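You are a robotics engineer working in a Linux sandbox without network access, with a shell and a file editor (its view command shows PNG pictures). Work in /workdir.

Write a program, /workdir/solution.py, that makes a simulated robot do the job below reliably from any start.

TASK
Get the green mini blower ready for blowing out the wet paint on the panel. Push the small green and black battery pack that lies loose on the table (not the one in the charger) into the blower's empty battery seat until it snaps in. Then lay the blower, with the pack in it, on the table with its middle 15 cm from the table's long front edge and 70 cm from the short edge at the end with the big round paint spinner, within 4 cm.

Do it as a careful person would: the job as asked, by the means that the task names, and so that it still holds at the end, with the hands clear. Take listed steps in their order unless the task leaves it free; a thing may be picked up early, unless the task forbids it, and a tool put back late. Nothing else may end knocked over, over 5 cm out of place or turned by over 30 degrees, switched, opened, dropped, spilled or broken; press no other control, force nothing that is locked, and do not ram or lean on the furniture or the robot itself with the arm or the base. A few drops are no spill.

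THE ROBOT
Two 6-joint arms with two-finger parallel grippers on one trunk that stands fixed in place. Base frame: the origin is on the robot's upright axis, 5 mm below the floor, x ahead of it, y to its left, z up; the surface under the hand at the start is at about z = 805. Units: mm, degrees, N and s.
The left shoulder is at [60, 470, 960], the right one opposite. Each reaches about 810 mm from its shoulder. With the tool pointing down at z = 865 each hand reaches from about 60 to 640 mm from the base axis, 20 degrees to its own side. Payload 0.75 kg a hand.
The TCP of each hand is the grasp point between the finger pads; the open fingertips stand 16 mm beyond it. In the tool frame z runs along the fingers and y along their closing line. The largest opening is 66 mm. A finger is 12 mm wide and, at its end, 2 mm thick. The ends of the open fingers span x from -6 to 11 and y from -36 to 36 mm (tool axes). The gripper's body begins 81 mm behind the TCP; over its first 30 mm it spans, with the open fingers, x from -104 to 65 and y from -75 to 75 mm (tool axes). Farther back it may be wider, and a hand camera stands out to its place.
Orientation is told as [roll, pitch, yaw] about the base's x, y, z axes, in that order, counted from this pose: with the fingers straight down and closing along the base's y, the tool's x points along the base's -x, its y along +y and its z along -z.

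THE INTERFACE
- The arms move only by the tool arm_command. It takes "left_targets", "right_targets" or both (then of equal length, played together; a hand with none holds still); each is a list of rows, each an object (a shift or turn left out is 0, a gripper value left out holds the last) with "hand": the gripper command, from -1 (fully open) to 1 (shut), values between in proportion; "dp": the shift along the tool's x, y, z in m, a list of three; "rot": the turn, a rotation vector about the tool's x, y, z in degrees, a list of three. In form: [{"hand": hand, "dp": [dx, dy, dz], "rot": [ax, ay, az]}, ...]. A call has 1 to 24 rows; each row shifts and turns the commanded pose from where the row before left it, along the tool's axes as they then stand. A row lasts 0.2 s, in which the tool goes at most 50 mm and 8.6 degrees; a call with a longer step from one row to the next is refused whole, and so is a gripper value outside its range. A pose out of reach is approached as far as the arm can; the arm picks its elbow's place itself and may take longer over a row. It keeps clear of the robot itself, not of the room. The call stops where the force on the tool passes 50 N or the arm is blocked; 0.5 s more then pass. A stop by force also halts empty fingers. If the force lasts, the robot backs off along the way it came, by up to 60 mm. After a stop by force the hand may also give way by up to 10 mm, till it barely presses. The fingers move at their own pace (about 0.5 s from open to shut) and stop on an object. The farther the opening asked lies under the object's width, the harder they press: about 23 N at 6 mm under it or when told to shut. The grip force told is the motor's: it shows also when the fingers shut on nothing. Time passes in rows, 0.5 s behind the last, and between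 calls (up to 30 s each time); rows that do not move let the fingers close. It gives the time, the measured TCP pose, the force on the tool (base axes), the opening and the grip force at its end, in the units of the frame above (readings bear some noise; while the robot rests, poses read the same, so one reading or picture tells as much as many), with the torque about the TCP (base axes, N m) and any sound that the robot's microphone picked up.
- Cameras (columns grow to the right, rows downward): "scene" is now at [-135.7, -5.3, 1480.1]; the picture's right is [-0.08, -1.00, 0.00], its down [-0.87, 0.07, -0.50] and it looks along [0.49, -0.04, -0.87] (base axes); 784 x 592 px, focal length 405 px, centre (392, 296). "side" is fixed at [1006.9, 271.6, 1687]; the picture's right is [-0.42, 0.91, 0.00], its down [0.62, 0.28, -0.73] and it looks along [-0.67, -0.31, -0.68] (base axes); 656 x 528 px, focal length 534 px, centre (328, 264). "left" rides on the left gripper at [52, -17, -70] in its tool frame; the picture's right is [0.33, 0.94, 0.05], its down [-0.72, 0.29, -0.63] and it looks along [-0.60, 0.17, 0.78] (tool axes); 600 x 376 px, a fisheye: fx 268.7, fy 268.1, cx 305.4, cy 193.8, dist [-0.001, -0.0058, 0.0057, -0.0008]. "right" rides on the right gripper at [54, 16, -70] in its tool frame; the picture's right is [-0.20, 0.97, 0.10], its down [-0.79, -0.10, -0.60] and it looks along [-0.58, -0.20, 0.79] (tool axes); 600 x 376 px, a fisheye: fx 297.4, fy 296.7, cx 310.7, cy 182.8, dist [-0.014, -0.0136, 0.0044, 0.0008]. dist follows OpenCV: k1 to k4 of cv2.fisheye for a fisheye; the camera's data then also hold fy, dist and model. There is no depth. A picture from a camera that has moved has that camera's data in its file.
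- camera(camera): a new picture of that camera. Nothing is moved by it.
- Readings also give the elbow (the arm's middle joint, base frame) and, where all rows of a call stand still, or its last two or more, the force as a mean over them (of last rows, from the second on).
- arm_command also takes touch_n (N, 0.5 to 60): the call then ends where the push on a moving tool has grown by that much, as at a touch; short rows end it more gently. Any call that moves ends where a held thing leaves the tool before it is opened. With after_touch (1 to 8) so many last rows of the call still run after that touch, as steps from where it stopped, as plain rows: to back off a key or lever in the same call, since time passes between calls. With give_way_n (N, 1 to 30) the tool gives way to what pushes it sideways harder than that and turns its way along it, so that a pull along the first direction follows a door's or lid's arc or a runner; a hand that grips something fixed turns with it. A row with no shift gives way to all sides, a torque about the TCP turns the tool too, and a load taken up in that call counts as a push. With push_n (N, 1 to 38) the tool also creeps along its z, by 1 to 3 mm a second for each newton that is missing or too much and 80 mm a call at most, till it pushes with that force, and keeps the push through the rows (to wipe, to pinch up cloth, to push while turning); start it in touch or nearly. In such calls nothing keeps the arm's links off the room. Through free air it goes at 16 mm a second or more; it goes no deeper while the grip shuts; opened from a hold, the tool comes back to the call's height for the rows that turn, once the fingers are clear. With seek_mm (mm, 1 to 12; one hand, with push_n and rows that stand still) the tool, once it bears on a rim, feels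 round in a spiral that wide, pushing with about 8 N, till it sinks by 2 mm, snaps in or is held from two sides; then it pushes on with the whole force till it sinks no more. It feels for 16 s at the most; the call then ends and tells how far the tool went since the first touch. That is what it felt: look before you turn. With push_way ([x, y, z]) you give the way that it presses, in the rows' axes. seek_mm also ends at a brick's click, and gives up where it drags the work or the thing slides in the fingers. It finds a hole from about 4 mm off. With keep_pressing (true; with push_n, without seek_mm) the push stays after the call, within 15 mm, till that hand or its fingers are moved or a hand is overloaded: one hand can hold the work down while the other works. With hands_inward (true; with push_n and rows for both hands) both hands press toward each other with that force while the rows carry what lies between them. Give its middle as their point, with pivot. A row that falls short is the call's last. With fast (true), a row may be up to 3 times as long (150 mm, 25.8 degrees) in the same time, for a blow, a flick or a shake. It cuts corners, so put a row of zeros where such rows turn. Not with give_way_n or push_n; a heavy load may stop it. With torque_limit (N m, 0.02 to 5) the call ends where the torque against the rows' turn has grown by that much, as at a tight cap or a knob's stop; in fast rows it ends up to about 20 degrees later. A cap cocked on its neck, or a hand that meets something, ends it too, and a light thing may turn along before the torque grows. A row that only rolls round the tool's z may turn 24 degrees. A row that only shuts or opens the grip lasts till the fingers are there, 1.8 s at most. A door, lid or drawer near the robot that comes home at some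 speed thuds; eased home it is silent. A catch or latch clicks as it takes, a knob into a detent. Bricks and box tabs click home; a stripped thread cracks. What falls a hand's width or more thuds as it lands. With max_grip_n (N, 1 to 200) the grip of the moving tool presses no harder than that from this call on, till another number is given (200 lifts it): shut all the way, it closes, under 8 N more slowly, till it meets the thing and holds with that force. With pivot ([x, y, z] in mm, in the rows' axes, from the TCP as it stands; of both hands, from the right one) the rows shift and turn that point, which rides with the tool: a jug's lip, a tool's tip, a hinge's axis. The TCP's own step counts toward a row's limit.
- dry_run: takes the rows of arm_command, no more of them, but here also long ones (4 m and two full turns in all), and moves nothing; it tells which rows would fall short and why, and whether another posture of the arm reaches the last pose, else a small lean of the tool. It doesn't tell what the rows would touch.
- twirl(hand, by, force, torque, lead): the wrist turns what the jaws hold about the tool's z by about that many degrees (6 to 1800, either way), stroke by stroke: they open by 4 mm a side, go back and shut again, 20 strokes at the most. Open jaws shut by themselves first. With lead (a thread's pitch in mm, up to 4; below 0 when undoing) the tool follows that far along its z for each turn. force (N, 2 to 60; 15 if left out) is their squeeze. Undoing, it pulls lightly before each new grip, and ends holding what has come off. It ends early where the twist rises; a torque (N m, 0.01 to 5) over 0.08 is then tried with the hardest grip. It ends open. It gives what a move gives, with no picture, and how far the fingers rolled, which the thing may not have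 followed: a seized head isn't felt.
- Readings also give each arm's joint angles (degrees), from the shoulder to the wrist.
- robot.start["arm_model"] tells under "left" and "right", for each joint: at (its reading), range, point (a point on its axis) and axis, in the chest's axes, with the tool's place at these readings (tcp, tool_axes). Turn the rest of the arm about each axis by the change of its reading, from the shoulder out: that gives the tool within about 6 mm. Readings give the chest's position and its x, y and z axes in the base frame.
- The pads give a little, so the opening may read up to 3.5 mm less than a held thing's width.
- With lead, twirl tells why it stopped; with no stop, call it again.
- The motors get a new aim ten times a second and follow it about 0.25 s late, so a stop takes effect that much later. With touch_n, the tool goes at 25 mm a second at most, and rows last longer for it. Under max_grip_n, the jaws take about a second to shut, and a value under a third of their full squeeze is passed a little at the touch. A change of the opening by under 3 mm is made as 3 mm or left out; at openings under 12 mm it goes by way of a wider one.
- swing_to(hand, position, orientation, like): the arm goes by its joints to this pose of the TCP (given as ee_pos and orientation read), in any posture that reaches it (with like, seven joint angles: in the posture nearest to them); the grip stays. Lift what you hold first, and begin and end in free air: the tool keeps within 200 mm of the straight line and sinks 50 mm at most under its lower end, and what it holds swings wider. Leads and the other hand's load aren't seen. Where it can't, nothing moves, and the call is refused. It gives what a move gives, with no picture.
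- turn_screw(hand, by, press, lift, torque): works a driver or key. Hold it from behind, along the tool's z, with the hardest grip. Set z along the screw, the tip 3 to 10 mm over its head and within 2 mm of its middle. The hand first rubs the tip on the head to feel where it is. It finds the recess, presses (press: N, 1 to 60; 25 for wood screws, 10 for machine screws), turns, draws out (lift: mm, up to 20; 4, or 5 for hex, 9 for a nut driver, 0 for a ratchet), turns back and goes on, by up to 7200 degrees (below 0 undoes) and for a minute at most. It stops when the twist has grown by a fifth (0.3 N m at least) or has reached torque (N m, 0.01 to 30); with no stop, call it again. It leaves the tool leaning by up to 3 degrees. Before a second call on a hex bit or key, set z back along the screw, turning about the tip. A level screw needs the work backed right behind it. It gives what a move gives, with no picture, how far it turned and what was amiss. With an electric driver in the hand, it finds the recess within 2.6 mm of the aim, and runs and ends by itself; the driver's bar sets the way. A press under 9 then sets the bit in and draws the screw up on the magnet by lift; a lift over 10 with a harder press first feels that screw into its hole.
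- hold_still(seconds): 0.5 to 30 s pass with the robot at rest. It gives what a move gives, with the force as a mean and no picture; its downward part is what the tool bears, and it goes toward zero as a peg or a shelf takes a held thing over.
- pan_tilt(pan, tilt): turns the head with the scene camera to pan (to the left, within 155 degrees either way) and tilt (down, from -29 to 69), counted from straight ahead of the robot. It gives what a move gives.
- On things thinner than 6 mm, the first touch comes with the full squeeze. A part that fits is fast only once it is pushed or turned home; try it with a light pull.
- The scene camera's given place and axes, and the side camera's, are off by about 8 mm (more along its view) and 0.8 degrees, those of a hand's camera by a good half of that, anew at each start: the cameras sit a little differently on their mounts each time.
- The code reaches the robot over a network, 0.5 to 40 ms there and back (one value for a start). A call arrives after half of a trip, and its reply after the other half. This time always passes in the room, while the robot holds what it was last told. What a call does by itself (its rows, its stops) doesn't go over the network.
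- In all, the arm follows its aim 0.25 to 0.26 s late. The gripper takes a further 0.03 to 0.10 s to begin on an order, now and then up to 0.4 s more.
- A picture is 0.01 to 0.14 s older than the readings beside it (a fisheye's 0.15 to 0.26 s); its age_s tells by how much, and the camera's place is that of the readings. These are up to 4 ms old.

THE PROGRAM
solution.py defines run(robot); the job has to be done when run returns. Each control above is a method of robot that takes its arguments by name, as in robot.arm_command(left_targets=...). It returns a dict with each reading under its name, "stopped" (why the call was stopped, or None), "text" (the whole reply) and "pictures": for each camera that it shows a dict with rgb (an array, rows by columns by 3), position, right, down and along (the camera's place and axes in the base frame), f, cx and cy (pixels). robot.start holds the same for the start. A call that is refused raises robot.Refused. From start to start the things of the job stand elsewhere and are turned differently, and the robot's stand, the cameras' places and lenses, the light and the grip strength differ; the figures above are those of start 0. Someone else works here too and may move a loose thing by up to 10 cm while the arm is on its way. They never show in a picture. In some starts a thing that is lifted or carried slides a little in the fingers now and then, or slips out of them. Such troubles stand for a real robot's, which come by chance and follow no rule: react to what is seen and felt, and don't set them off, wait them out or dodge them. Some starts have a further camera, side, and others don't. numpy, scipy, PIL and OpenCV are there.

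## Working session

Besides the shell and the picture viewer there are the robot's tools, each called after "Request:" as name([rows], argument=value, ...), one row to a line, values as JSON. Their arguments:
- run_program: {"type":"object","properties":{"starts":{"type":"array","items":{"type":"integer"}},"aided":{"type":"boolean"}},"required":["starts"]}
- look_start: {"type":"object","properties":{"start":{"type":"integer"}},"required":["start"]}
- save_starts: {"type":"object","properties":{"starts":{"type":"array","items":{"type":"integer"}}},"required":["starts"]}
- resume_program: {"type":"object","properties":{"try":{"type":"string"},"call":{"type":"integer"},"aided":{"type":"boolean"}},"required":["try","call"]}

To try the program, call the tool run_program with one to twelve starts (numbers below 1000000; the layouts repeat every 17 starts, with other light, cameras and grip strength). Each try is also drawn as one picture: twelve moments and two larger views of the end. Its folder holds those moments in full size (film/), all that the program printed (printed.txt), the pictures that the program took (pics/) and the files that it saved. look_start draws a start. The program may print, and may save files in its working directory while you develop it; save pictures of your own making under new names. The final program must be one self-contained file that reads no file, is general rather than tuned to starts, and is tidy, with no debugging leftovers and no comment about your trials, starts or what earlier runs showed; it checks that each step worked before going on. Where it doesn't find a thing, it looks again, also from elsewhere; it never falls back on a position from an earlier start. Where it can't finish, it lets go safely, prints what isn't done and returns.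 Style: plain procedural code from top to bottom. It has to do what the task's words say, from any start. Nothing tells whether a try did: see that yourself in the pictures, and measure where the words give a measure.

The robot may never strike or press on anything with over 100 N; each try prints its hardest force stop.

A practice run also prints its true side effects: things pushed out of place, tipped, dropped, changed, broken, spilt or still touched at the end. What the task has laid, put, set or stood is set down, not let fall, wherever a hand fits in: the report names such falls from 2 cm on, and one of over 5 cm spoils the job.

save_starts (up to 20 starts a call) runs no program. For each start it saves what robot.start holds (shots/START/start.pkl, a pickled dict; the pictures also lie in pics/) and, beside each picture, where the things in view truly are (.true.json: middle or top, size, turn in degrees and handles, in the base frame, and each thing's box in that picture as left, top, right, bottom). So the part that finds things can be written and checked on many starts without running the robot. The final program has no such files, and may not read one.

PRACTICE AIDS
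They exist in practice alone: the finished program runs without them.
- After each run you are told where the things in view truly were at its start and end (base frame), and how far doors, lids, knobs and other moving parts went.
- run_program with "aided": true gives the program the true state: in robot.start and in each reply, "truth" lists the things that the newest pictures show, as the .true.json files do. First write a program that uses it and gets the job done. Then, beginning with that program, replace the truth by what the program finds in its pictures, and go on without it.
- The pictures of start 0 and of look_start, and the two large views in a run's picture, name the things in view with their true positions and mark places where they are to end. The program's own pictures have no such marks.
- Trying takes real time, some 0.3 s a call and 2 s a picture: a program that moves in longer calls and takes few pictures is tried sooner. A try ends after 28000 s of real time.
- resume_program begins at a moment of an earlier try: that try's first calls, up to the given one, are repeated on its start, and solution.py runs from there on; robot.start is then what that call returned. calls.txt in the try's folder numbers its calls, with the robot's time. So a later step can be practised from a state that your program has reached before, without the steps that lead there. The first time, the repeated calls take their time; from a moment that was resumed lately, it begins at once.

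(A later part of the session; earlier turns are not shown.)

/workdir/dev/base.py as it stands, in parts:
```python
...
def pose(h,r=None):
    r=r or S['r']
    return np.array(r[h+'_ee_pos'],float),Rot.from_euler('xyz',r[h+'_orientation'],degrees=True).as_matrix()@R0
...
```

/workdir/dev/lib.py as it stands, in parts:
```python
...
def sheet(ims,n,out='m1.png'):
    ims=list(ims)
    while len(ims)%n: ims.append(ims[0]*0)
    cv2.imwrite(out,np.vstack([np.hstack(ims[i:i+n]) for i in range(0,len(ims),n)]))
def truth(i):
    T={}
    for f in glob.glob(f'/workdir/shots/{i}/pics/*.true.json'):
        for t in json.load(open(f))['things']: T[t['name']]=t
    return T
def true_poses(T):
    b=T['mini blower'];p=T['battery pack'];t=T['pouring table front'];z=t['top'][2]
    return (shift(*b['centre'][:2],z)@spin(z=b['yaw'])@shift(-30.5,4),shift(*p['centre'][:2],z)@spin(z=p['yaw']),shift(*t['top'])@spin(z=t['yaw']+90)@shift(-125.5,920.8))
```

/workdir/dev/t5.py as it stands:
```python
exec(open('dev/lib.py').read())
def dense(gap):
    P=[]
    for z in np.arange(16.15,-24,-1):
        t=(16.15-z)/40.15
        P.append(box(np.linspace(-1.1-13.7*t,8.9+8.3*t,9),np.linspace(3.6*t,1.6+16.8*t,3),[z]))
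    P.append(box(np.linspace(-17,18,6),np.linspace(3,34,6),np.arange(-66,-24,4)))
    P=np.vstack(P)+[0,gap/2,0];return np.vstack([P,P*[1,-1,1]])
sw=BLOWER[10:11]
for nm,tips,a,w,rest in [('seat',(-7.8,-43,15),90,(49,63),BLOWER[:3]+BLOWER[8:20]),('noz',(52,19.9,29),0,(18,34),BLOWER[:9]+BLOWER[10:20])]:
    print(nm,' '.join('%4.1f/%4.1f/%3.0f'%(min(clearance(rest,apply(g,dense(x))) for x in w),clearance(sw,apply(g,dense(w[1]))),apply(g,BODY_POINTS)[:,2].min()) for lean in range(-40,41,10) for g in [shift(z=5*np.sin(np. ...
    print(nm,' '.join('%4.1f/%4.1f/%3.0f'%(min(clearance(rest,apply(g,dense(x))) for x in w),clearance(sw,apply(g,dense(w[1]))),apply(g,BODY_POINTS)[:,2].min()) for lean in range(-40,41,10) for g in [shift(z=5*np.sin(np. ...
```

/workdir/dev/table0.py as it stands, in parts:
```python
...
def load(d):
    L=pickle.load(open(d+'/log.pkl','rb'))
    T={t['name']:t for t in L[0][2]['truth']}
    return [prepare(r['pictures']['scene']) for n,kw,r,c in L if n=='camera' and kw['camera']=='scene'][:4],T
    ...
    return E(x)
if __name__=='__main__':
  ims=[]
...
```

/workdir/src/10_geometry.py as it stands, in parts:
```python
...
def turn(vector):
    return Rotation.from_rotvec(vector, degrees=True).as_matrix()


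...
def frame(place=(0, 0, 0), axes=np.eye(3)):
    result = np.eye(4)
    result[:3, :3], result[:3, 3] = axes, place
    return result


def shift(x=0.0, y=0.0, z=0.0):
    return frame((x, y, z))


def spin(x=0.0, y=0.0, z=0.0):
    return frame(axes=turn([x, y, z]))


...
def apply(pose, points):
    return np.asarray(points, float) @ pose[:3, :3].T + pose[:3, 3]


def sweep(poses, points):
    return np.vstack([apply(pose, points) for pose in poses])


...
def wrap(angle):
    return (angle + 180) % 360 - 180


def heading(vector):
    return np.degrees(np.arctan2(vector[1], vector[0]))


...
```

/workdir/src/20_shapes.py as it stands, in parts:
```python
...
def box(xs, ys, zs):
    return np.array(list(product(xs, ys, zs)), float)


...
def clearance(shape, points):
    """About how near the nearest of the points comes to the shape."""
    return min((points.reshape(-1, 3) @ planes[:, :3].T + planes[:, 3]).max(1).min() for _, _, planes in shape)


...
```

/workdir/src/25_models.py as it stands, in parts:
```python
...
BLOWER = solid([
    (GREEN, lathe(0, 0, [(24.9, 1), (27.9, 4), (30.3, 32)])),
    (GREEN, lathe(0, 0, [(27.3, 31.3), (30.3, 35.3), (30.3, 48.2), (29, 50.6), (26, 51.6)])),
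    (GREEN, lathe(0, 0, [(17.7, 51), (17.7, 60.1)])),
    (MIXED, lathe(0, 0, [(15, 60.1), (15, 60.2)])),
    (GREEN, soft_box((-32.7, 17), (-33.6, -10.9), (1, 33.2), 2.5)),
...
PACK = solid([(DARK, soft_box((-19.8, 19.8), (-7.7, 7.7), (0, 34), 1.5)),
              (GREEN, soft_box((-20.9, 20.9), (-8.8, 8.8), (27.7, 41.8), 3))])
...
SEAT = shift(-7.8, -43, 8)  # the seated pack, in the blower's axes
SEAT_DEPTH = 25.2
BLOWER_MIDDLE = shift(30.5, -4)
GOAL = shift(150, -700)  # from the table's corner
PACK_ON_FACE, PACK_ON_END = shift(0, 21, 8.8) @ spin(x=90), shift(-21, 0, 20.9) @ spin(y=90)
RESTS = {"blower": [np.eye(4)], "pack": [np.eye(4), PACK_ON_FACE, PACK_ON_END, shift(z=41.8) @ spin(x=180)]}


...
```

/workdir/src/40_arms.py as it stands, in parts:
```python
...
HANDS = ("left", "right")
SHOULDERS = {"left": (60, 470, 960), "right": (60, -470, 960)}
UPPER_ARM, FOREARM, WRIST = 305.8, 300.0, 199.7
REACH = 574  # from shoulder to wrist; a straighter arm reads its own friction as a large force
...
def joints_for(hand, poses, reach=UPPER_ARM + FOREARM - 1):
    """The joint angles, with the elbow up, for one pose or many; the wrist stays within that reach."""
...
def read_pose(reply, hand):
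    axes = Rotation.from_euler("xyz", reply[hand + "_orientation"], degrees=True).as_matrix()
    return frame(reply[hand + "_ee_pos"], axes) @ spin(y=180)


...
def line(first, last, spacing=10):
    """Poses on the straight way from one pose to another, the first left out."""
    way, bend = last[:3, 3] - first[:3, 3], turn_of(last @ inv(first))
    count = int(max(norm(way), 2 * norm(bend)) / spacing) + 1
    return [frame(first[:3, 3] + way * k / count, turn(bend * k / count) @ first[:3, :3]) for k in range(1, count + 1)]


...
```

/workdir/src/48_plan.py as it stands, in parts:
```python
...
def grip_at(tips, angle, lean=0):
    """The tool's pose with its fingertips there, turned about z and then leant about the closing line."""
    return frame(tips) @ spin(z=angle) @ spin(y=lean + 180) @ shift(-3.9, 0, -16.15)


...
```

```bash
cd /workdir && cat > dev/jl.py <<'E'
exec(open('/workdir/dev/lib.py').read())
run_,a,b=sys.argv[1],int(sys.argv[2]),int(sys.argv[3])
L=pickle.load(open(f'/workdir/runs/{run_}/log.pkl','rb'))
aim={h:read_pose(L[0][2],h) for h in HANDS}
for i,(n,k,r) in enumerate(L):
    for h in HANDS:
        if h+'_targets' in k:
            for row in k[h+'_targets']: aim[h]=aim[h]@frame(np.array(row.get('dp',[0,0,0]))*1000,turn(row.get('rot',[0,0,0])))
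            if r['stopped']: aim[h]=read_pose(r,h)
            if a<=i<=b:
                q=joints_for(h,read_pose(r,h));A=joints_for(h,aim[h])
                print(i,h[0],len(k[h+'_targets']),read_pose(r,h)[:3,3].round(1),'q',q,'aim-q',wrap(A-q),'F',np.round(r[h+'_ft_force']),r['stopped'] or '')
E
python3 dev/jl.py 011_start5 54 75 | sed 's/  */ /g'; python3 dev/jl.py 011_start5 191 226 | sed 's/  */ /g'
```

```text
54 r 8 [373.7 -64.5 956.3] q [ 53.23 44.66 49.48 -2.45 86.31 -39.33] aim-q [ 0.24 0.53 -0.4 0.16 0.02 0.4 ] F [-14. -21. -5.] 
56 r 9 [377.3 -62.3 907. ] q [ 53.32 46.31 56.17 -3.23 76.83 -37.8 ] aim-q [ 0.24 0.29 1.01 0.12 -0.74 0.18] F [4. 5. 6.] 
58 r 4 [375.1 -62.6 902. ] q [ 53.41 46.36 57.05 -2.99 76.09 -37.72] aim-q [ 0.17 -0.81 0.74 0.42 -0.35 -0.15] F [11. 14. 4.] 
60 r 3 [374.6 -62.2 902.4] q [ 53.42 46.33 57.02 -2.85 76.13 -37.73] aim-q [ 0.15 -0.78 0.77 0.28 -0.39 -0.14] F [ 7. 10. 2.] 
61 r 6 [362.1 -54.1 883.5] q [ 54.97 47.62 58.46 -2.58 73.99 -38.14] aim-q [ 0.3 0.22 1.17 0.14 -0.99 0.05] F [3. 5. 7.] 
63 r 5 [365.4 -56.4 880.2] q [ 54.65 47.54 59.27 -2.94 72.85 -38.43] aim-q [-0.03 -1.08 1.1 0.04 -0.71 0.01] F [ 9. 13. 2.] 
65 r 4 [369.1 -60.4 878.2] q [ 54.15 47.23 60.24 -3.21 71.88 -38.2 ] aim-q [-0.2 -1.16 0.68 0.19 -0.19 0.14] F [ 4. 5. -3.] 
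67 r 5 [375.8 -64.1 885.3] q [ 53.27 47.17 58.92 -3.09 73.45 -38.3 ] aim-q [-0.06 -1.16 0.32 0.32 -0.59 0.11] F [-8. -9. -6.] 
69 r 4 [375.2 -65.6 882. ] q [ 53.16 47.15 59.61 -2.94 72.92 -38.12] aim-q [-0.06 -1.26 0.82 0.38 -0.37 0.05] F [ 5. 7. -2.] 
71 r 5 [375.4 -65.7 871. ] q [ 53.02 47.95 60.37 -2.65 71.47 -38.17] aim-q [-0.04 0.3 1. 0.31 -0.67 0.1 ] F [2. 5. 5.] 
73 r 3 [375.5 -65.7 871.3] q [ 52.96 47.94 60.33 -2.5 71.5 -38.18] aim-q [ 0.03 0.32 1.03 0.16 -0.7 0.11] F [ 4. 8. 10.] 
74 r 5 [375. -66.2 875.9] q [ 52.92 47.82 59.61 -2.36 72.8 -38.8 ] aim-q [ 0. -1.95 -0.24 0.21 0.24 0.05] F [ 2. 5. -9.] 
191 l 24 [342. -25.2 950.5] q [-59.95 50.45 40.97 -1.14 78.73 8.95] aim-q [-0.11 0.49 -0.15 0.02 -0.53 0.09] F [-13. 22. -5.] 
192 l 1 [342. -25.2 950.5] q [-59.95 50.45 40.97 -1.14 78.73 8.95] aim-q [-0.11 0.49 -0.15 0.02 -0.53 0.09] F [-12. 24. -4.] 
194 l 9 [332.5 -41.3 905.6] q [-61.17 52.95 45.26 -2.38 70.73 11.61] aim-q [ 0.27 -0.03 1.8 -0.49 -1.32 0.64] F [ 2. -6. 6.] 
196 l 5 [336.7 -35.2 901.5] q [-60.35 53.02 45.82 -2.87 71.02 12.5 ] aim-q [ 0.21 -0.85 0.61 -0.41 -0.18 0.26] F [ 3. -6. -1.] 
198 l 5 [344.3 -36.7 905.9] q [-59.66 52.97 45.24 -3.22 70.29 12.78] aim-q [ 0.23 -0.94 0.15 -0.19 -0.48 0.05] F [-7. 12. -5.] 
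200 l 4 [344.5 -30.4 903.6] q [-59.33 52.89 45.65 -3.21 71.38 12.22] aim-q [ 0.17 -0.91 0.43 -0.15 -0.36 0.06] F [-6. 10. -5.] 
202 l 3 [344.7 -30.7 903.4] q [-59.32 52.91 45.68 -3.23 71.24 12.24] aim-q [ 0.16 -0.93 0.41 -0.12 -0.23 0.04] F [-2. 4. -4.] 
203 l 6 [348.2 -37.5 888.8] q [-59.45 54.59 45.55 -3. 68.62 12.42] aim-q [ 0. 0.13 1.39 -0.32 -1. 0.47] F [ 2. -4. 6.] 
205 l 3 [347.5 -35.4 885. ] q [-59.35 54.5 46.4 -3.2 68.2 12.73] aim-q [ 0.2 0.31 0.82 -0.26 -0.51 0.41] F [ 3. -7. 4.] 
207 l 4 [349. -37.5 873.7] q [-59.36 55.63 46.52 -3.13 66.82 12.66] aim-q [-0.04 0.43 0.83 -0.35 -0.35 0.19] F [ 4. -5. 6.] 
209 l 3 [348.9 -37.6 873.5] q [-59.34 55.67 46.49 -3.24 66.84 12.72] aim-q [-0.06 0.4 0.86 -0.24 -0.36 0.12] F [-2. 4. 5.] 
210 l 5 [346.3 -37.6 879.1] q [-59.67 55.57 45.5 -2.83 68.54 10.3 ] aim-q [ 0.06 -1.52 -0.11 -0.23 -0.17 0.04] F [-6. 9. -8.] 
212 l 12 [348.2 39. 880.8] q [-54.84 41.94 69.66 -4.25 58.35 16.96] aim-q [ 0.25 -1.71 0.42 -0.3 -0.31 0.6 ] F [ 13. -19. -2.] 
214 l 11 [350.8 112.1 886.9] q [-48.8 31.39 86.07 -6.13 52.47 25.86] aim-q [ 0.25 -1.35 0.19 -0.08 0.02 0.07] F [ 12. -15. -3.] 
216 l 11 [353.1 186.7 887.9] q [-40.91 23.06 98.63 -8.4 49.35 35.64] aim-q [ 0.22 -1.29 0.37 0.09 -0.23 0.47] F [ 12. -12. -3.] 
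218 l 2 [353.8 186.2 887.8] q [-40.88 23.11 98.61 -8.48 49.11 35.83] aim-q [ 0.19 0.56 0.53 0.06 -0.35 0.3 ] F [ 3. -3. 5.] 
219 l 1 [353.8 186.6 885.6] q [-40.89 23.25 98.9 -8.4 48.62 35.72] aim-q [ 0.12 0.65 0.42 -0.07 -0.26 0.5 ] F [ 3. -2. 6.] 
220 l 1 [353.6 186.9 883.3] q [-40.88 23.43 99.15 -8.46 48.19 35.82] aim-q [ 0.03 0.72 0.34 -0.01 -0.23 0.49] F [ 3. -2. 5.] 
221 l 1 [353.8 186.6 881. ] q [-40.88 23.67 99.32 -8.57 47.69 36.33] aim-q [-0.05 0.71 0.33 0.07 -0.13 0.07] F [ 3. -2. 4.] 
222 l 1 [353.1 186.1 878.7] q [-40.9 24. 99.35 -8.84 47.58 36.43] aim-q [-0.03 0.63 0.47 0.28 -0.42 -0.35] F [ 1. -2. 6.] 
223 l 1 [352.9 186. 876.6] q [-40.89 24.12 99.68 -9.05 46.97 36.54] aim-q [-0.04 0.76 0.3 0.32 -0.2 -0.37] F [ 2. -3. 5.] 
224 l 1 [353.3 185.9 874.9] q [-40.87 24.3 99.82 -9.09 46.53 36.72] aim-q [-0.06 0.83 0.32 0.33 -0.16 -0.46] F [ 2. -2. 7.] 
225 l 1 [353.7 185.5 874.8] q [-40.9 24.33 99.81 -9.06 46.36 36.68] aim-q [-0.04 1.05 0.48 0.26 -0.39 -0.32] F [ 2. -1. 9.] 
226 l 1 [353.4 185.2 874.8] q [-40.89 24.32 99.85 -9.26 46.32 36.83] aim-q [-0.01 0.38 0.31 0.05 -0.14 -0.18] F [ 1. -0. 3.] 
```

```bash
cd /workdir && python3 dev/jl.py 011_start5 0 53 | sed 's/  */ /g' | cut -c1-150
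```

```text
3 l 21 [ 192.7 443.1 1193.9] q [ -9.99 -24.69 83.44 -1.14 119.35 -10.25] aim-q [-1.98 0.19 0.04 1.01 0.4 -1.65] F [ 7. -4. 10.] 
4 r 21 [ 192.7 -443.6 1193.2] q [ 10.4 -24.73 83.61 0.66 119.28 10.72] aim-q [ 1.58 0.23 -0.13 -0.79 0.47 1.18] F [7. 2. 8.] 
20 r 3 [ 187.7 -447.1 1195.8] q [ 9.23 -26. 83.69 0.7 119.37 10.16] aim-q [ 1.75 0.16 -0.08 -0.63 0.33 1.06] F [ 6. 3. 11.] 
21 r 23 [396. -41.5 932.4] q [38.55 47.23 58.43 41.1 73.27 86.98] aim-q [ 0.19 0.47 0.56 0.29 -0.35 -0.36] F [6. 3. 5.] 
23 r 24 [ 197.8 -441.2 1191.3] q [ 14.24 -24.36 83.88 -1.94 118.1 12.91] aim-q [ 2. -0.11 0.25 -0.93 0.46 1.37] F [ 8. 3. 10.] 
27 r 3 [ 197.4 -441.1 1191.2] q [ 14.32 -24.42 83.94 -1.95 118.12 12.99] aim-q [ 1.41 -0.28 0.23 -0.7 0.37 0.77] F [ 7. 3. 10.] 
28 r 20 [ 401.8 -169.4 937.1] q [ 48.2 38.86 64.92 -15.87 85.77 -54.27] aim-q [ 0.25 0.49 0.31 -0.26 -0.55 0.14] F [-6. -7. 1.] 
30 r 4 [ 401.1 -168.1 943.1] q [ 48.44 38.86 63.8 -15.99 87.16 -54.63] aim-q [ 0.26 -1.18 -0.16 -0.19 -0.04 0.28] F [-4. -6. -8.] 
31 r 9 [380.2 -16. 952.2] q [ 53.53 49.39 42.31 3.58 81.58 -37.9 ] aim-q [ 0.04 -0.15 0.65 0.23 -1.03 -0.01] F [-14. -21. -4.] 
33 r 9 [383.3 -7.4 907. ] q [ 53.96 51.12 48.05 3.25 72.18 -37.39] aim-q [ 0.23 0.26 0.96 -0.01 -0.82 0.36] F [5. 5. 7.] 
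35 l 3 [ 192.6 443.2 1193.8] q [ -9.93 -24.66 83.45 -1.16 119.41 -10.2 ] aim-q [-2.05 0.16 0.03 1.03 0.34 -1.7 ] F [ 6. -4. 9.] 
36 r 3 [383.3 -7.4 907. ] q [ 53.96 51.12 48.05 3.25 72.18 -37.39] aim-q [ 0.23 0.26 0.96 -0.01 -0.82 0.36] F [5. 4. 7.] 
37 r 24 [ 260.7 -395.9 1192.2] q [ 20.97 -12.89 76.5 -0.82 112.54 4.94] aim-q [ 0.85 -0.48 0.38 -0.66 0.42 1.16] F [ 8. 5. 10.] 
38 r 5 [ 197. -441.8 1189.4] q [ 13.46 -25.04 84.66 -1.44 117.38 11.88] aim-q [ 2.19 -0.03 0.02 -0.89 0.58 2.18] F [ 7. 1. 10.] 
42 r 3 [ 193.8 -443.7 1190.7] q [ 12.87 -25.85 84.8 -1.34 117.42 11.52] aim-q [ 2.08 0.15 0.14 -0.74 0.31 1.35] F [ 7. 4. 12.] 
43 r 22 [376.6 -68. 937.7] q [47.28 43.9 55.12 11.75 80.65 90.21] aim-q [ 0.16 0.58 0.06 0.4 -0.08 0.19] F [-0. -2. 4.] 
45 r 24 [ 199.7 -438.4 1190.7] q [ 14.45 -24.31 84. -1.38 117.41 13.1 ] aim-q [ 1.49 -0.23 0.2 -0.75 0.57 0.86] F [ 8. 4. 10.] 
46 r 1 [ 199.3 -438.5 1190.9] q [ 14.45 -24.36 83.98 -1.38 117.48 13.1 ] aim-q [ 1.49 -0.18 0.22 -0.75 0.5 0.86] F [ 7. 4. 11.] 
50 r 3 [ 199.1 -440. 1190.9] q [ 13.56 -24.53 84.07 -1.11 117.4 12.03] aim-q [ 2.35 -0.05 0.09 -0.83 0.57 1.79] F [ 7. 4. 12.] 
51 r 19 [ 402.7 -173.1 942.8] q [ 47.9 37.03 66.69 -16.13 84.17 -53.29] aim-q [ 0.33 0.57 -0.29 -0.13 0.01 0.02] F [-6. -6. 1.] 
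53 r 4 [ 401.1 -173.8 946.3] q [ 48.03 37.06 66.04 -16.18 85.53 -53.26] aim-q [ 0.24 -0.57 -0.54 -0.11 0.28 0.4 ] F [-6. -8. -7.] 
```

```bash
cd /workdir && cat > dev/t6.py <<'E'
exec(open('dev/t5.py').read().split('for nm')[0])
rest=BLOWER[8:10]+BLOWER[11:20]
for a in range(0,180,6):
    print(a,' '.join('%4.1f/%4.1f'%(min(clearance(rest,apply(g,dense(x))) for x in (35,44)),clearance(sw,apply(g,dense(44)))) for lean in range(-40,41,20) for g in [shift(z=5*np.sin(np.radians(abs(lean))))@grip_at((0,0,53),a,lean)]))
E
python3 dev/t6.py
```

```text
0  0.1/ 3.0 -0.3/ 2.8 -0.9/ 2.6  0.0/ 3.6  0.9/ 5.2
6  0.8/ 3.5  0.1/ 3.3 -0.8/ 2.4 -0.4/ 3.2 -0.7/ 4.3
12  1.3/ 4.3  0.2/ 3.3 -1.1/ 2.7 -1.3/ 2.9 -2.3/ 3.6
18  1.8/ 5.0  0.5/ 3.3 -1.7/ 2.3 -2.1/ 2.4 -3.1/ 1.7
24  3.9/ 6.3  2.8/ 5.4  0.3/ 1.9 -1.9/ 1.3 -3.6/ 0.1
30  6.1/ 8.7  5.1/ 7.9  2.8/ 3.6  0.1/ 0.8 -2.5/-1.0
36  4.7/11.1  6.3/10.2  4.5/ 5.4  1.9/ 2.3 -1.3/-0.5
42  3.2/13.4  5.8/12.6  5.6/ 7.3  3.6/ 3.6 -0.2/ 0.6
48  1.7/15.7  4.0/14.9  4.9/ 9.4  4.6/ 5.3  1.0/ 1.1
54  0.5/18.0  2.3/17.2  3.1/11.6  4.2/ 6.9  2.0/ 2.5
60 -0.7/20.2  0.7/19.5  1.3/13.9  2.5/ 8.7  2.7/ 3.9
66 -2.1/22.3 -1.3/21.6 -0.8/16.3  0.6/10.9  0.9/ 5.5
72 -3.7/24.3 -3.4/23.7 -3.2/18.5 -1.5/12.9 -0.5/ 7.3
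78 -4.9/26.2 -5.0/25.6 -4.9/21.1 -2.5/15.3 -1.8/ 9.3
84 -5.1/27.9 -5.2/27.4 -4.9/23.5 -3.3/17.9 -2.7/11.9
90 -4.0/29.4 -4.6/29.0 -4.9/26.1 -4.1/17.8 -3.7/10.3
96 -2.5/30.8 -3.8/30.4 -4.9/23.6 -5.0/16.0 -4.8/ 8.8
102 -1.1/31.4 -3.0/30.6 -4.9/21.3 -5.2/14.0 -5.1/ 7.2
108 -2.2/29.1 -3.5/28.2 -4.9/19.3 -5.2/12.3 -5.1/ 6.1
114 -3.5/26.7 -4.2/25.9 -4.9/17.2 -4.6/10.8 -4.1/ 5.0
120 -4.8/24.4 -5.1/23.5 -4.9/15.0 -3.8/ 9.3 -2.7/ 3.9
126 -5.1/21.9 -5.3/20.2 -4.9/12.5 -3.0/ 7.5 -1.5/ 2.8
132 -4.6/19.6 -4.8/17.1 -4.7/10.3 -2.3/ 6.1 -0.8/ 1.7
138 -3.3/17.3 -2.9/14.3 -2.6/ 8.4 -1.0/ 4.5 -1.7/ 0.6
144 -1.9/15.2 -0.9/11.8 -0.3/ 6.8  0.1/ 3.5 -2.5/ 0.0
150 -0.3/13.3  1.3/ 9.7  1.0/ 5.3 -1.0/ 2.3 -3.1/-0.6
156  0.9/11.5  1.5/ 7.9 -0.1/ 4.2 -1.8/ 1.4 -3.5/-1.1
162  1.5/ 9.7  1.4/ 6.3 -1.0/ 3.1 -2.2/ 0.8 -3.0/ 0.3
168  1.6/ 7.7  0.5/ 5.2 -1.7/ 2.3 -1.9/ 1.4 -1.8/ 1.5
174  1.3/ 6.2  0.2/ 4.1 -1.1/ 2.3 -1.0/ 2.4 -0.9/ 2.1
```

View /workdir/runs/011_start5/sheet1.jpg

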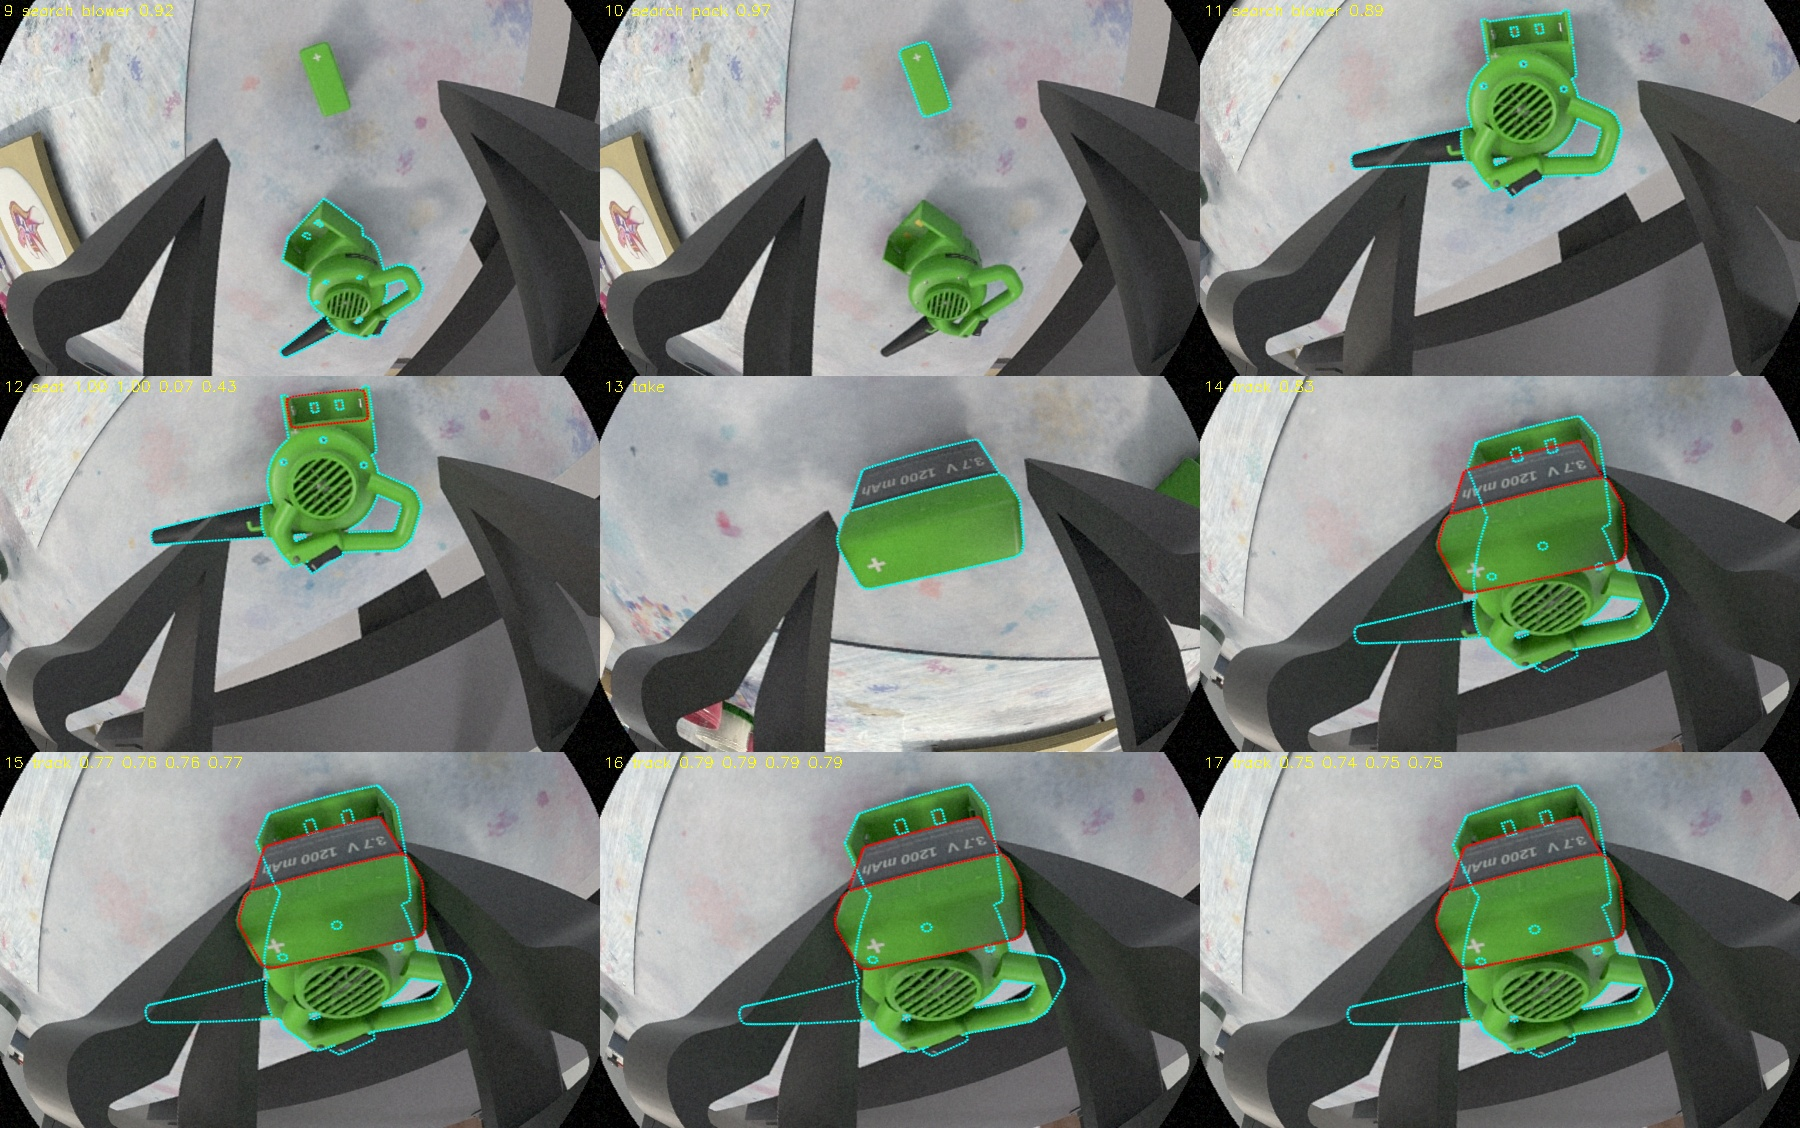

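```bash
cd /workdir && cp -r src src_v1 && python3 - <<'E'
exec(open('/workdir/dev/lib.py').read())
import collections
D=collections.defaultdict(list)
for i in range(20):
    T=truth(i);B,P,F=true_poses(T)
    for n,t in T.items():
        c=t.get('centre',t.get('top'))
        if c: D[n].append([*apply(inv(F),c),*t.get('size',[0,0,0])][:6])
for n,a in D.items():
    if len({len(x) for x in a})>1 or len(a[0])<6: continue
    a=np.array(a)
    if a[:,0].min()<430 or 'pack' in n or 'charger' in n: print('%-26s'%n,len(a),'depth',a[:,0].min().round(),a[:,0].max().round(),'along',a[:,1].min().round(),a[:,1].max().round(),'size',a[:,3:].min(0),a[:,3:].max(0))
E
```

```text
mini blower                20 depth 84.0 188.0 along -972.0 -814.0 size [173.  98.  61.] [173.  98.  61.]
battery pack               20 depth 129.0 155.0 along -1115.0 -1088.0 size [42. 18. 42.] [42. 18. 42.]
blower switch              20 depth 80.0 214.0 along -993.0 -781.0 size [0. 0. 0.] [0. 0. 0.]
blower impeller            17 depth 109.0 176.0 along -974.0 -788.0 size [0. 0. 0.] [0. 0. 0.]
crimson paint pot          12 depth 356.0 361.0 along -1253.0 -1249.0 size [64. 62. 42.] [64. 62. 42.]
crimson paint lid          11 depth 356.0 361.0 along -1253.0 -1249.0 size [71. 71. 11.] [71. 71. 11.]
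white paint cup            2 depth 338.0 344.0 along -1407.0 -1404.0 size [ 84.  82. 100.] [ 84.  82. 100.]
bottle cap                 14 depth 177.0 493.0 along -1056.0 -441.0 size [31. 31. 18.] [34. 34. 18.]
pouring medium bottle      4 depth 318.0 387.0 along -593.0 -498.0 size [ 68.  68. 183.] [ 68.  68. 183.]
washing-up liquid bottle   9 depth 177.0 366.0 along -1056.0 -441.0 size [ 60.  60. 188.] [ 60.  60. 188.]
```

```bash
cd /workdir && python3 - <<'E'
exec(open('/workdir/dev/lib.py').read())
for i in range(20):
    T=truth(i);B,P,F=true_poses(T);o=[]
    for n,t in T.items():
        c=t.get('centre',t.get('top'))
        if c and not any(k in n for k in('blower','pack','cap','lid','table')):
            p=apply(inv(F),c)
            if p[0]<470: o.append('%s %d %d h%d'%(n[:9],p[0],p[1],t['size'][-1]))
    print(i,'; '.join(o))
ims=[]
for i in (1,3,10,12,7,14):
    ims.append(cv2.resize(cv2.imread(glob.glob(f'shots/{i}/pics/*scene.png')[0])[:380],None,fx=.8,fy=.8))
sheet(ims,2,'m1.png')
E
```

```text
0 crimson p 361 -1249 h42; white pai 344 -1404 h100; thin whit 458 -1246 h46; pouring m 354 -518 h183
1 washing-u 230 -564 h188
2 crimson p 357 -1251 h42
3 pouring m 317 -497 h183
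4 crimson p 356 -1252 h42
5 washing-u 324 -511 h188; crimson p 358 -1250 h42
6 pouring m 386 -593 h183; crimson p 357 -1251 h42; white pai 338 -1406 h100; thin whit 454 -1251 h46
7 washing-u 360 -583 h188; crimson p 356 -1253 h42; wet paint 469 -822 h28
8 crimson p 358 -1251 h42
9 washing-u 342 -568 h188; crimson p 357 -1250 h42
10 
11 washing-u 176 -480 h188
12 crimson p 358 -1251 h42
13 crimson p 359 -1250 h42
14 washing-u 365 -1055 h188
15 washing-u 360 -548 h188
16 crimson p 356 -1252 h42; washing-u 205 -441 h188
17 pouring m 354 -518 h183
18 washing-u 230 -564 h188
19 crimson p 357 -1251 h42
```

View /workdir/m1.png

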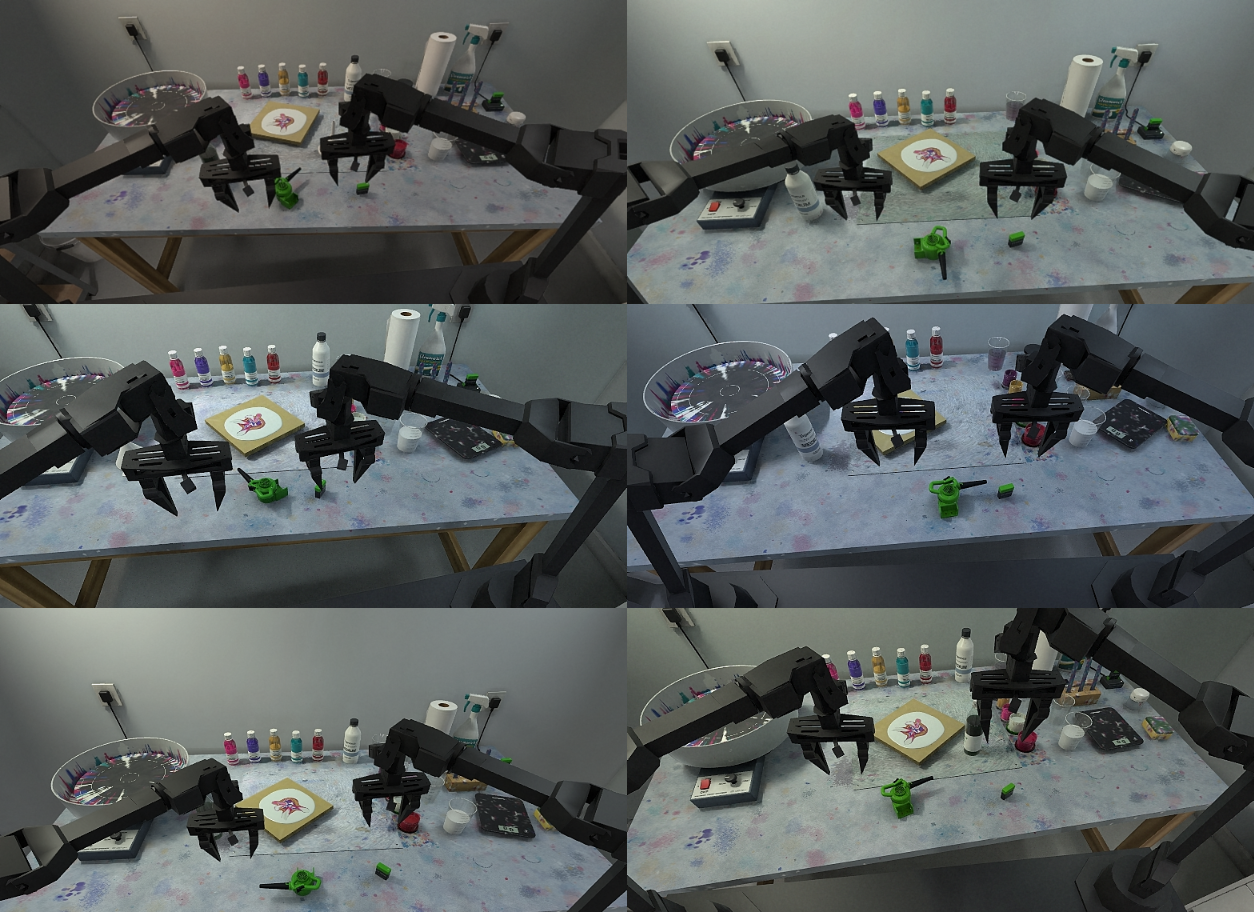

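```bash
cd /workdir && cat > src/48_plan.py <<'E'
# ---------------------------------------------------------------- planning

def grip_at(tips, angle, lean=0, roll=0):
    """The tool's pose with its fingertips there, turned about z, rolled sideways and leant about the closing line."""
    return frame(tips) @ spin(z=angle) @ spin(x=roll) @ spin(y=lean + 180) @ inv(frame(TIPS))


def grips_at(tips, angle, lean, roll, width, room, cost):
    """The two grips on a part of the blower that differ by half a turn; the lowest corner keeps its height."""
    rise = shift(z=5 * np.sin(np.radians(abs(lean))))
    return [dict(pose=rise @ grip_at(tips, angle + half, lean * sign, roll * sign), width=width, opening=width + room,
                 cost=cost + (lean / 32) ** 2 + (roll / 25) ** 2) for half, sign in [(0, 1), (180, -1)]]


def blower_grips():
    """The blower is taken well away from its switch: by the grille's ring, the seat's end walls or the nozzle."""
    grips = []
    for lean in range(-40, 21, 10):
        grips += grips_at((0, 0, 53), 46 + lean / 4, lean, 0, 35, 9, max(lean, 0) / 25)
    for lean in range(-40, 1, 10):
        grips += grips_at((-7.8, -44, 15), 90, lean, 0, 49, 14, 0.8)
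    for lean, roll in product((0, 15, 30, 42), (0, -20, 20, -38, 38)):
        grips += grips_at((54, 19.9, 41) + turn([roll, 0, 0]) @ [0, 0, -13], 0, lean, roll, 18, 16, 0.8)
    return grips


def pack_grip(angle, lean):
    """The pack is taken by its ends (at 90 degrees) or its faces, with the fingertips just past its middle."""
    width = 40 if angle % 180 else 16
    return dict(pose=grip_at(PACK_MIDDLE, angle, lean) @ shift(z=3), width=width, opening=width + 18,
                cost=0.5 * (width < 30) + 0.5 * (lean % 90 > 0))


GRIPS = {"blower": blower_grips(),
         "pack": [pack_grip(angle, lean) for angle, lean in product((0, 90, 180, 270), np.arange(0, 360, 22.5))]}
SEATING_GRIPS = [pack_grip(90, 0), pack_grip(270, 0)]
PORCH = SEAT @ shift(0, -40, -SEAT[2, 3])  # the pack on the table before the seat's open side
LIFTS = {"blower": 14, "pack": 16}
MOVE_COST = 4
PACK_POINTS = box((-21, 0, 21), (-9, 9), (0, 21, 42))
BLOWER_POINTS = np.array([(117, 20, 35), (-52, 16, 50), (-33, -53, 0), (17, -53, 0), (0, 45, 50)])
BODY_POINTS = np.vstack([box((-30, 30), (-75, 0, 75), [-81]), box((-104, -70, 65), (-30, 30), [-90]),
                         box((-40, 40), (-40, 40), [-200])])


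def tool_points(gap):
    finger = np.vstack([box((-1, 9), [2], [16]), box((-6, 12), [8], [2]), box((-11, 15), [14], [-12]),
                        box((-15, 17), (15, 32), (-28, -50))]) + [0, gap / 2, 0]
    return np.vstack([finger, finger * [1, -1, 1], BODY_POINTS])


def strain(hand, tools):
    """How awkward each of the tool's poses is for the arm; infinite where the arm cannot take it."""
    _, shoulder, _, roll, bend, twist = joints_for(hand, tools).T
    span = norm(tools[:, :3, 3] - WRIST * tools[:, :3, 2] - SHOULDERS[hand], axis=1)
    able = ((tools[:, 2, 2] < -0.66) & (span < REACH) & (span > 230) & (shoulder < 77) & (bend > 15) & (bend < 118)
            & (abs(roll) < 120) & (abs(twist) < 165))
    camera_low = np.maximum(-tools[:, 2, 0], 0)
    cost = (np.maximum(span - 530, 0) / 26) ** 2 + np.maximum(abs(twist) - 140, 0) / 20 + camera_low
    return np.where(able, cost, np.inf)


def crowding(job, poses, points):
    """A cost for each pose: how far its points leave the table's free front strip, toward paints and bottles."""
    poses = inv(job["table"]) @ poses
    depth, along, height = (poses[:, :3, :3] @ points.T + poses[:, :3, 3:]).swapaxes(0, 1)
    beyond = np.maximum(depth - 255, along - GOAL[1, 3] - 90)
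    return np.minimum(beyond, 210 - height).max(1, initial=0) / 10


def efforts(job, poses, grips):
    """How awkward it is to hold a thing at these poses: a row for each hand and grip, a column for each pose."""
    tools = np.vstack([poses @ grip["pose"] for grip in grips])
    costs = crowding(job, tools, BODY_POINTS) + np.repeat([grip["cost"] for grip in grips], len(poses))
    return np.reshape([costs + np.maximum(strain(hand, tools), strain(hand, tools @ shift(z=-40))) for hand in HANDS],
                      (-1, len(poses)))


def with_relays(job, poses, costs, grips):
    """The costs of a thing's poses, lowered where it pays to carry it on from there to another of them."""
    table = efforts(job, poses, grips)
    for _ in range(3):
        costs = np.minimum(costs, MOVE_COST + (table + (table + costs).min(1, keepdims=True)).min(0))
    return costs


def route_to(name, first, last):
    """Poses of a thing that is lifted a little, carried straight and lowered."""
    lift, centre = shift(z=LIFTS[name]), frame(PACK_MIDDLE)
    carried = [pose @ inv(centre) for pose in line(lift @ first @ centre, lift @ last @ centre, 25)]
    return np.array([first, lift @ first, *carried, last])


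def things_stay_apart(name, route, other):
    """Whether the carried thing stays off the other thing, which is at that pose."""
    packs = inv(route) @ other if name == "blower" else inv(other) @ route
    at_first = clearance(BLOWER, apply(packs[1], PACK_POINTS))
    return clearance(BLOWER, sweep(packs[2:], PACK_POINTS)) > min(at_first, 18)


def hand_can_follow(name, route, hand, grip, other):
    """Whether the arm can go the whole route with this grip, and its gripper stays off the other thing."""
    tools = route @ grip["pose"]
    if strain(hand, tools).max() == np.inf or abs(np.diff(joints_for(hand, tools), axis=0)).max() > 90:
        return False
    ends = [pose @ shift(z=-back) for pose in tools[[0, -1]] for back in (0, 30, 60)]
    points = np.vstack([sweep(tools, tool_points(grip["width"])), sweep(ends, tool_points(grip["opening"]))])
    return other is None or clearance(PACK if name == "blower" else BLOWER, apply(inv(other), points)) > 8


def best_plan(job, name, goals, costs, grips, other):
    """The easiest way to bring a thing to one of the goals, each of which has its cost; None if there is none."""
    first, ways = job[name], list(product(HANDS, grips))
    table = efforts(job, np.array([first, *goals]), grips)
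    costs = (table[:, :1] + table[:, 1:] + costs + norm(goals[:, :3, :3] - first[:3, :3], axis=(1, 2)) / 3
             + norm(goals[:, :3, 3] - first[:3, 3], axis=1) / (200 if name == "blower" else 70))
    best, least = None, np.inf
    for goal in np.argsort(costs.min(0)):
        if costs[:, goal].min() >= least:
            break
        route = route_to(name, first, goals[goal])
        if other is None or things_stay_apart(name, route, other):
            for way in np.argsort(costs[:, goal])[:12]:
                hand, grip = ways[way]
                if costs[way, goal] < least and hand_can_follow(name, route, hand, grip, other):
                    least = costs[way, goal]
                    best = dict(name=name, hand=hand, grip=grip, route=route, cost=least)
    return best


def spots(job, depths, turning):
    """Level poses all over the free strip of the table."""
    top = shift(z=job["height"] - job["table"][2, 3]) @ job["table"]
    return np.array([top @ shift(depth, along) @ spin(z=angle)
                     for depth, along, angle in product(depths, range(-1310, -740, 55), range(0, 360, turning))])


def depth_of(job, poses):
    return (inv(job["table"]) @ poses)[..., 0, 3]


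def blower_spots(job):
    """Other places for the blower, with a cost for those near the table's edge or other things."""
    poses = spots(job, (80, 115, 150), 20)
    poses = poses[norm((poses - job["blower"])[:, :2] * [60, 60, 0, 1], axis=(1, 2)) > 20]
    return poses, crowding(job, poses, BLOWER_POINTS) + np.maximum(115 - depth_of(job, poses), 0) / 30


def plan_seating(job, blower):
    """A way to bring the standing pack before the seat and on into it, with the blower at that pose."""
    depth = depth_of(job, blower @ PORCH)
    if job["pack"][2, 2] < 0.9 or not 60 < depth < 250:
        return None
    plans = []
    for grip in SEATING_GRIPS:
        seating = efforts(job, np.array([blower @ SEAT @ shift(z=15)]), [grip])
        if seating.min() < np.inf:
            plans.append(best_plan(job, "pack", np.array([blower @ PORCH]), 2 * seating + max(120 - depth, 0) / 12,
                                   [grip], blower))
    return min(filter(None, plans), key=lambda plan: plan["cost"], default=None)


def plan_blower_to_pack(job):
    """A move that brings the seat toward a place where the pack can be put in."""
    poses, risks = blower_spots(job)
    costs = [plan["cost"] if plan else np.inf for plan in (plan_seating(job, pose) for pose in poses)]
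    costs = with_relays(job, poses, costs + risks, GRIPS["blower"]) + risks
    return best_plan(job, "blower", poses, costs, GRIPS["blower"], job["pack"])


def plan_standing_pack(job):
    """A move that brings the pack toward standing upright, within easy reach and off the blower."""
    standing = spots(job, (100, 135, 170), 20)
    standing = standing[norm((standing - job["blower"] @ BLOWER_MIDDLE)[:, :2, 3], axis=1) > 130]
    if job["pack"][2, 2] > 0.9:
        standing = standing[norm((standing - job["pack"])[:, :2, 3], axis=1) > 40]
    rests = [*RESTS["pack"], PACK_ON_FACE @ spin(z=180), PACK_ON_END @ spin(z=180)]
    poses = np.vstack([standing @ rest for rest in rests])
    costs = np.full(len(poses), np.inf)
    costs[:len(standing)] = 2 * efforts(job, standing, SEATING_GRIPS).min(0) + abs(depth_of(job, standing) - 150) / 40
    return best_plan(job, "pack", poses, with_relays(job, poses, costs, GRIPS["pack"]), GRIPS["pack"], job["blower"])


def plan_making_room(job):
    """A move that takes the blower away from a pack that cannot be got at."""
    poses, risks = blower_spots(job)
    apart = norm((poses @ BLOWER_MIDDLE - job["pack"])[:, :2, 3], axis=1)
    return best_plan(job, "blower", poses, risks + np.maximum(220 - apart, 0) / 8, GRIPS["blower"], job["pack"])


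def plan_laying(job):
    """A move that brings the blower to its place, or to where the other hand can take it on."""
    goal = shift(z=job["height"] - job["table"][2, 3]) @ job["table"] @ GOAL
    ends = np.array([goal @ spin(z=angle) @ inv(BLOWER_MIDDLE) for angle in range(0, 360, 10)])
    relays, risks = blower_spots(job)
    poses, costs = np.vstack([ends, relays]), np.append(crowding(job, ends, BLOWER_POINTS), risks + np.inf)
    costs = with_relays(job, poses, costs, GRIPS["blower"]) + np.append(np.zeros(len(ends)), risks)
    return best_plan(job, "blower", poses, costs, GRIPS["blower"], None)


E
python3 - <<'E'
import re
p='/workdir/src/25_models.py';s=open(p).read()
s=s.replace("BLOWER_MIDDLE = shift(30.5, -4)\n","BLOWER_MIDDLE = shift(30.5, -4)\nPACK_MIDDLE = (0, 0, 21)\nPACK_HEIGHT = 41.8\nTIPS = (3.9, 0, 16.15)  # the point between the fingertips, in the tool's axes\n")
s=s.replace("shift(z=41.8) @ spin(x=180)","shift(z=PACK_HEIGHT) @ spin(x=180)")
open(p,'w').write(s)
E
cat > dev/t4.py <<'E'
exec(open('dev/lib.py').read())
def sim(B,P,F,rng=None):
    job=dict(blower=B,pack=P,table=F,height=F[2,3]);out=[];tm=0
    def desc(p):
        T=p['route']@p['grip']['pose'];g=inv(F)@p['route'][-1]
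        span=norm(T[:,:3,3]-WRIST*T[:,:3,2]-SHOULDERS[p['hand']],axis=1).max()
        return f"{p['name'][0]}{p['hand'][0]} w{p['grip']['width']} l{np.degrees(np.arcsin(T[0,2,0])):.0f}r{np.degrees(np.arcsin(T[0,2,1])):.0f} d{norm(p['route'][0][:3,3]-p['route'][-1][:3,3]):.0f} >({g[0,3]:.0f},{g[1,3]:.0f},{heading(g[:3,0]):.0f}) s{span:.0f}".replace('-0','0').replace('r0 ',' ')
    def put(p):
        g=p['route'][-1]
        if rng is not None: g=frame(g[:3,3]+[*rng.normal(0,4,2),0],turn([0,0,rng.normal(0,2)])@g[:3,:3])
        job[p['name']]=g
    for k in range(7):
        t=time.time();p=plan_seating(job,job['blower'])
        if p: out.append('SEAT '+desc(p));break
        p=plan_blower_to_pack(job) or plan_standing_pack(job) or plan_making_room(job);tm=max(tm,time.time()-t)
        if not p: out.append('STUCK');return out,tm
        out.append(desc(p));put(p)
    else: out.append('LOOP');return out,tm
    for k in range(5):
        t=time.time();p=plan_laying(job);tm=max(tm,time.time()-t)
        if not p: out.append('STUCK2');return out,tm
        out.append(desc(p));put(p)
        if norm((job['blower']@BLOWER_MIDDLE-F@GOAL)[:2,3])<20: break
    else: out.append('LOOP2')
    return out,tm
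if __name__=='__main__':
  for i in range(17):
    o,t=sim(*true_poses(truth(i)));print(i,'%.1f'%t,' | '.join(o))
E
python3 dev/t4.py
```

```text
0 2.1 br w35 l0 d16 >(115,-980,20) s498 | SEAT pr w40 l0 d42 >(136,-1061,20) s443 | br w35 l-20 d165 >(115,-815,20) s541 | bl w35 l0 d108 >(120,-707,20) s527
1 2.1 br w49 l-30 d164 >(115,-980,20) s547 | SEAT pr w40 l0 d33 >(136,-1061,20) s526 | br w49 l-20 d110 >(115,-870,-60) s543 | bl w35 l30 d189 >(126,-681,-30) s545
2 2.6 bl w35 l10 d75 >(115,-870,20) s551 | SEAT pr w40 l0 d164 >(136,-951,20) s480 | bl w35 l-10 d163 >(120,-707,20) s538
3 2.0 bl w49 l0 d18 >(115,-870,-160) s530 | bl w35 l10 d0 >(115,-870,-140) s534 | bl w35 l10 d0 >(115,-870,-160) s534 | bl w35 l10 d0 >(115,-870,-140) s534 | bl w35 l10 d0 >(115,-870,-160) s534 | bl w35 l10 d0 >(115,-870,-140) s534 | bl w35 l10 d0 >(115,-870,-160) s534 | LOOP
4 2.7 br w35 l0 d88 >(115,-980,20) s507 | SEAT pr w40 l0 d55 >(136,-1061,20) s388 | br w35 l30 d259 >(127,-721,50) s549
5 2.2 br w35 l10 d66 >(115,-980,40) s574 | SEAT pr w40 l0 d49 >(162,-1049,40) s493 | bl w18 l0r20 d251 >(146,-730,90) s520
6 2.2 br w35 l10 d88 >(115,-980,20) s528 | SEAT pr w40 l0 d49 >(136,-1061,20) s432 | br w49 l30 d289 >(121,-691,-10) s543
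7 2.9 br w35 l10 d108 >(115,-980,40) s535 | SEAT pr w40 l0 d64 >(162,-1049,40) s439 | br w35 l40 d259 >(127,-721,50) s544
8 2.5 br w35 l-20 d158 >(115,-980,20) s545 | SEAT pr w40 l0 d46 >(136,-1061,20) s422 | br w49 l40 d284 >(119,-696,0) s534
9 2.4 br w35 l0 d72 >(115,-980,20) s561 | SEAT pr w40 l0 d35 >(136,-1061,20) s447 | br w49 l40 d289 >(121,-691,-10) s543
10 2.0 br w35 l40 d57 >(115,-980,40) s540 | br w35 l20 d35 >(80,-980,40) s555 | br w35 l-20 d55 >(80,-1035,-20) s538 | br w35 l-10 d0 >(80,-1035,0) s527 | br w35 l-10 d0 >(80,-1035,-20) s527 | br w35 l-10 d0 >(80,-1035,0) s527 | br w35 l-10 d0 >(80,-1035,-20) s527 | LOOP
11 2.2 bl w18 l0r20 d68 >(115,-980,20) s528 | SEAT pr w40 l0 d29 >(136,-1061,20) s513 | bl w18 l0r20 d251 >(146,-730,90) s528
12 2.4 br w35 l0 d40 >(115,-980,20) s551 | SEAT pr w40 l0 d48 >(136,-1061,20) s471 | bl w18 l0r20 d251 >(146,-731,90) s566
13 2.0 br w35 l0 d27 >(115,-980,20) s511 | SEAT pr w40 l0 d36 >(136,-1061,20) s440 | br w35 l0 d55 >(115,-925,-60) s536 | bl w35 l20 d239 >(123,-686,-20) s545
14 2.1 br w49 l-20 d201 >(115,-980,20) s553 | SEAT pr w40 l0 d54 >(136,-1061,20) s433 | br w49 l30 d289 >(121,-691,-10) s538
15 2.0 bl w18 l0r20 d67 >(115,-925,40) s538 | SEAT pr w40 l0 d108 >(162,-994,40) s503 | bl w18 l0r20 d197 >(146,-730,90) s538
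16 2.2 bl w35 l0 d87 >(115,-925,-20) s551 | br w35 l-20 d55 >(115,-980,20) s553 | SEAT pr w40 l0 d45 >(136,-1061,20) s517 | bl w18 l0r20 d251 >(146,-730,90) s515
```

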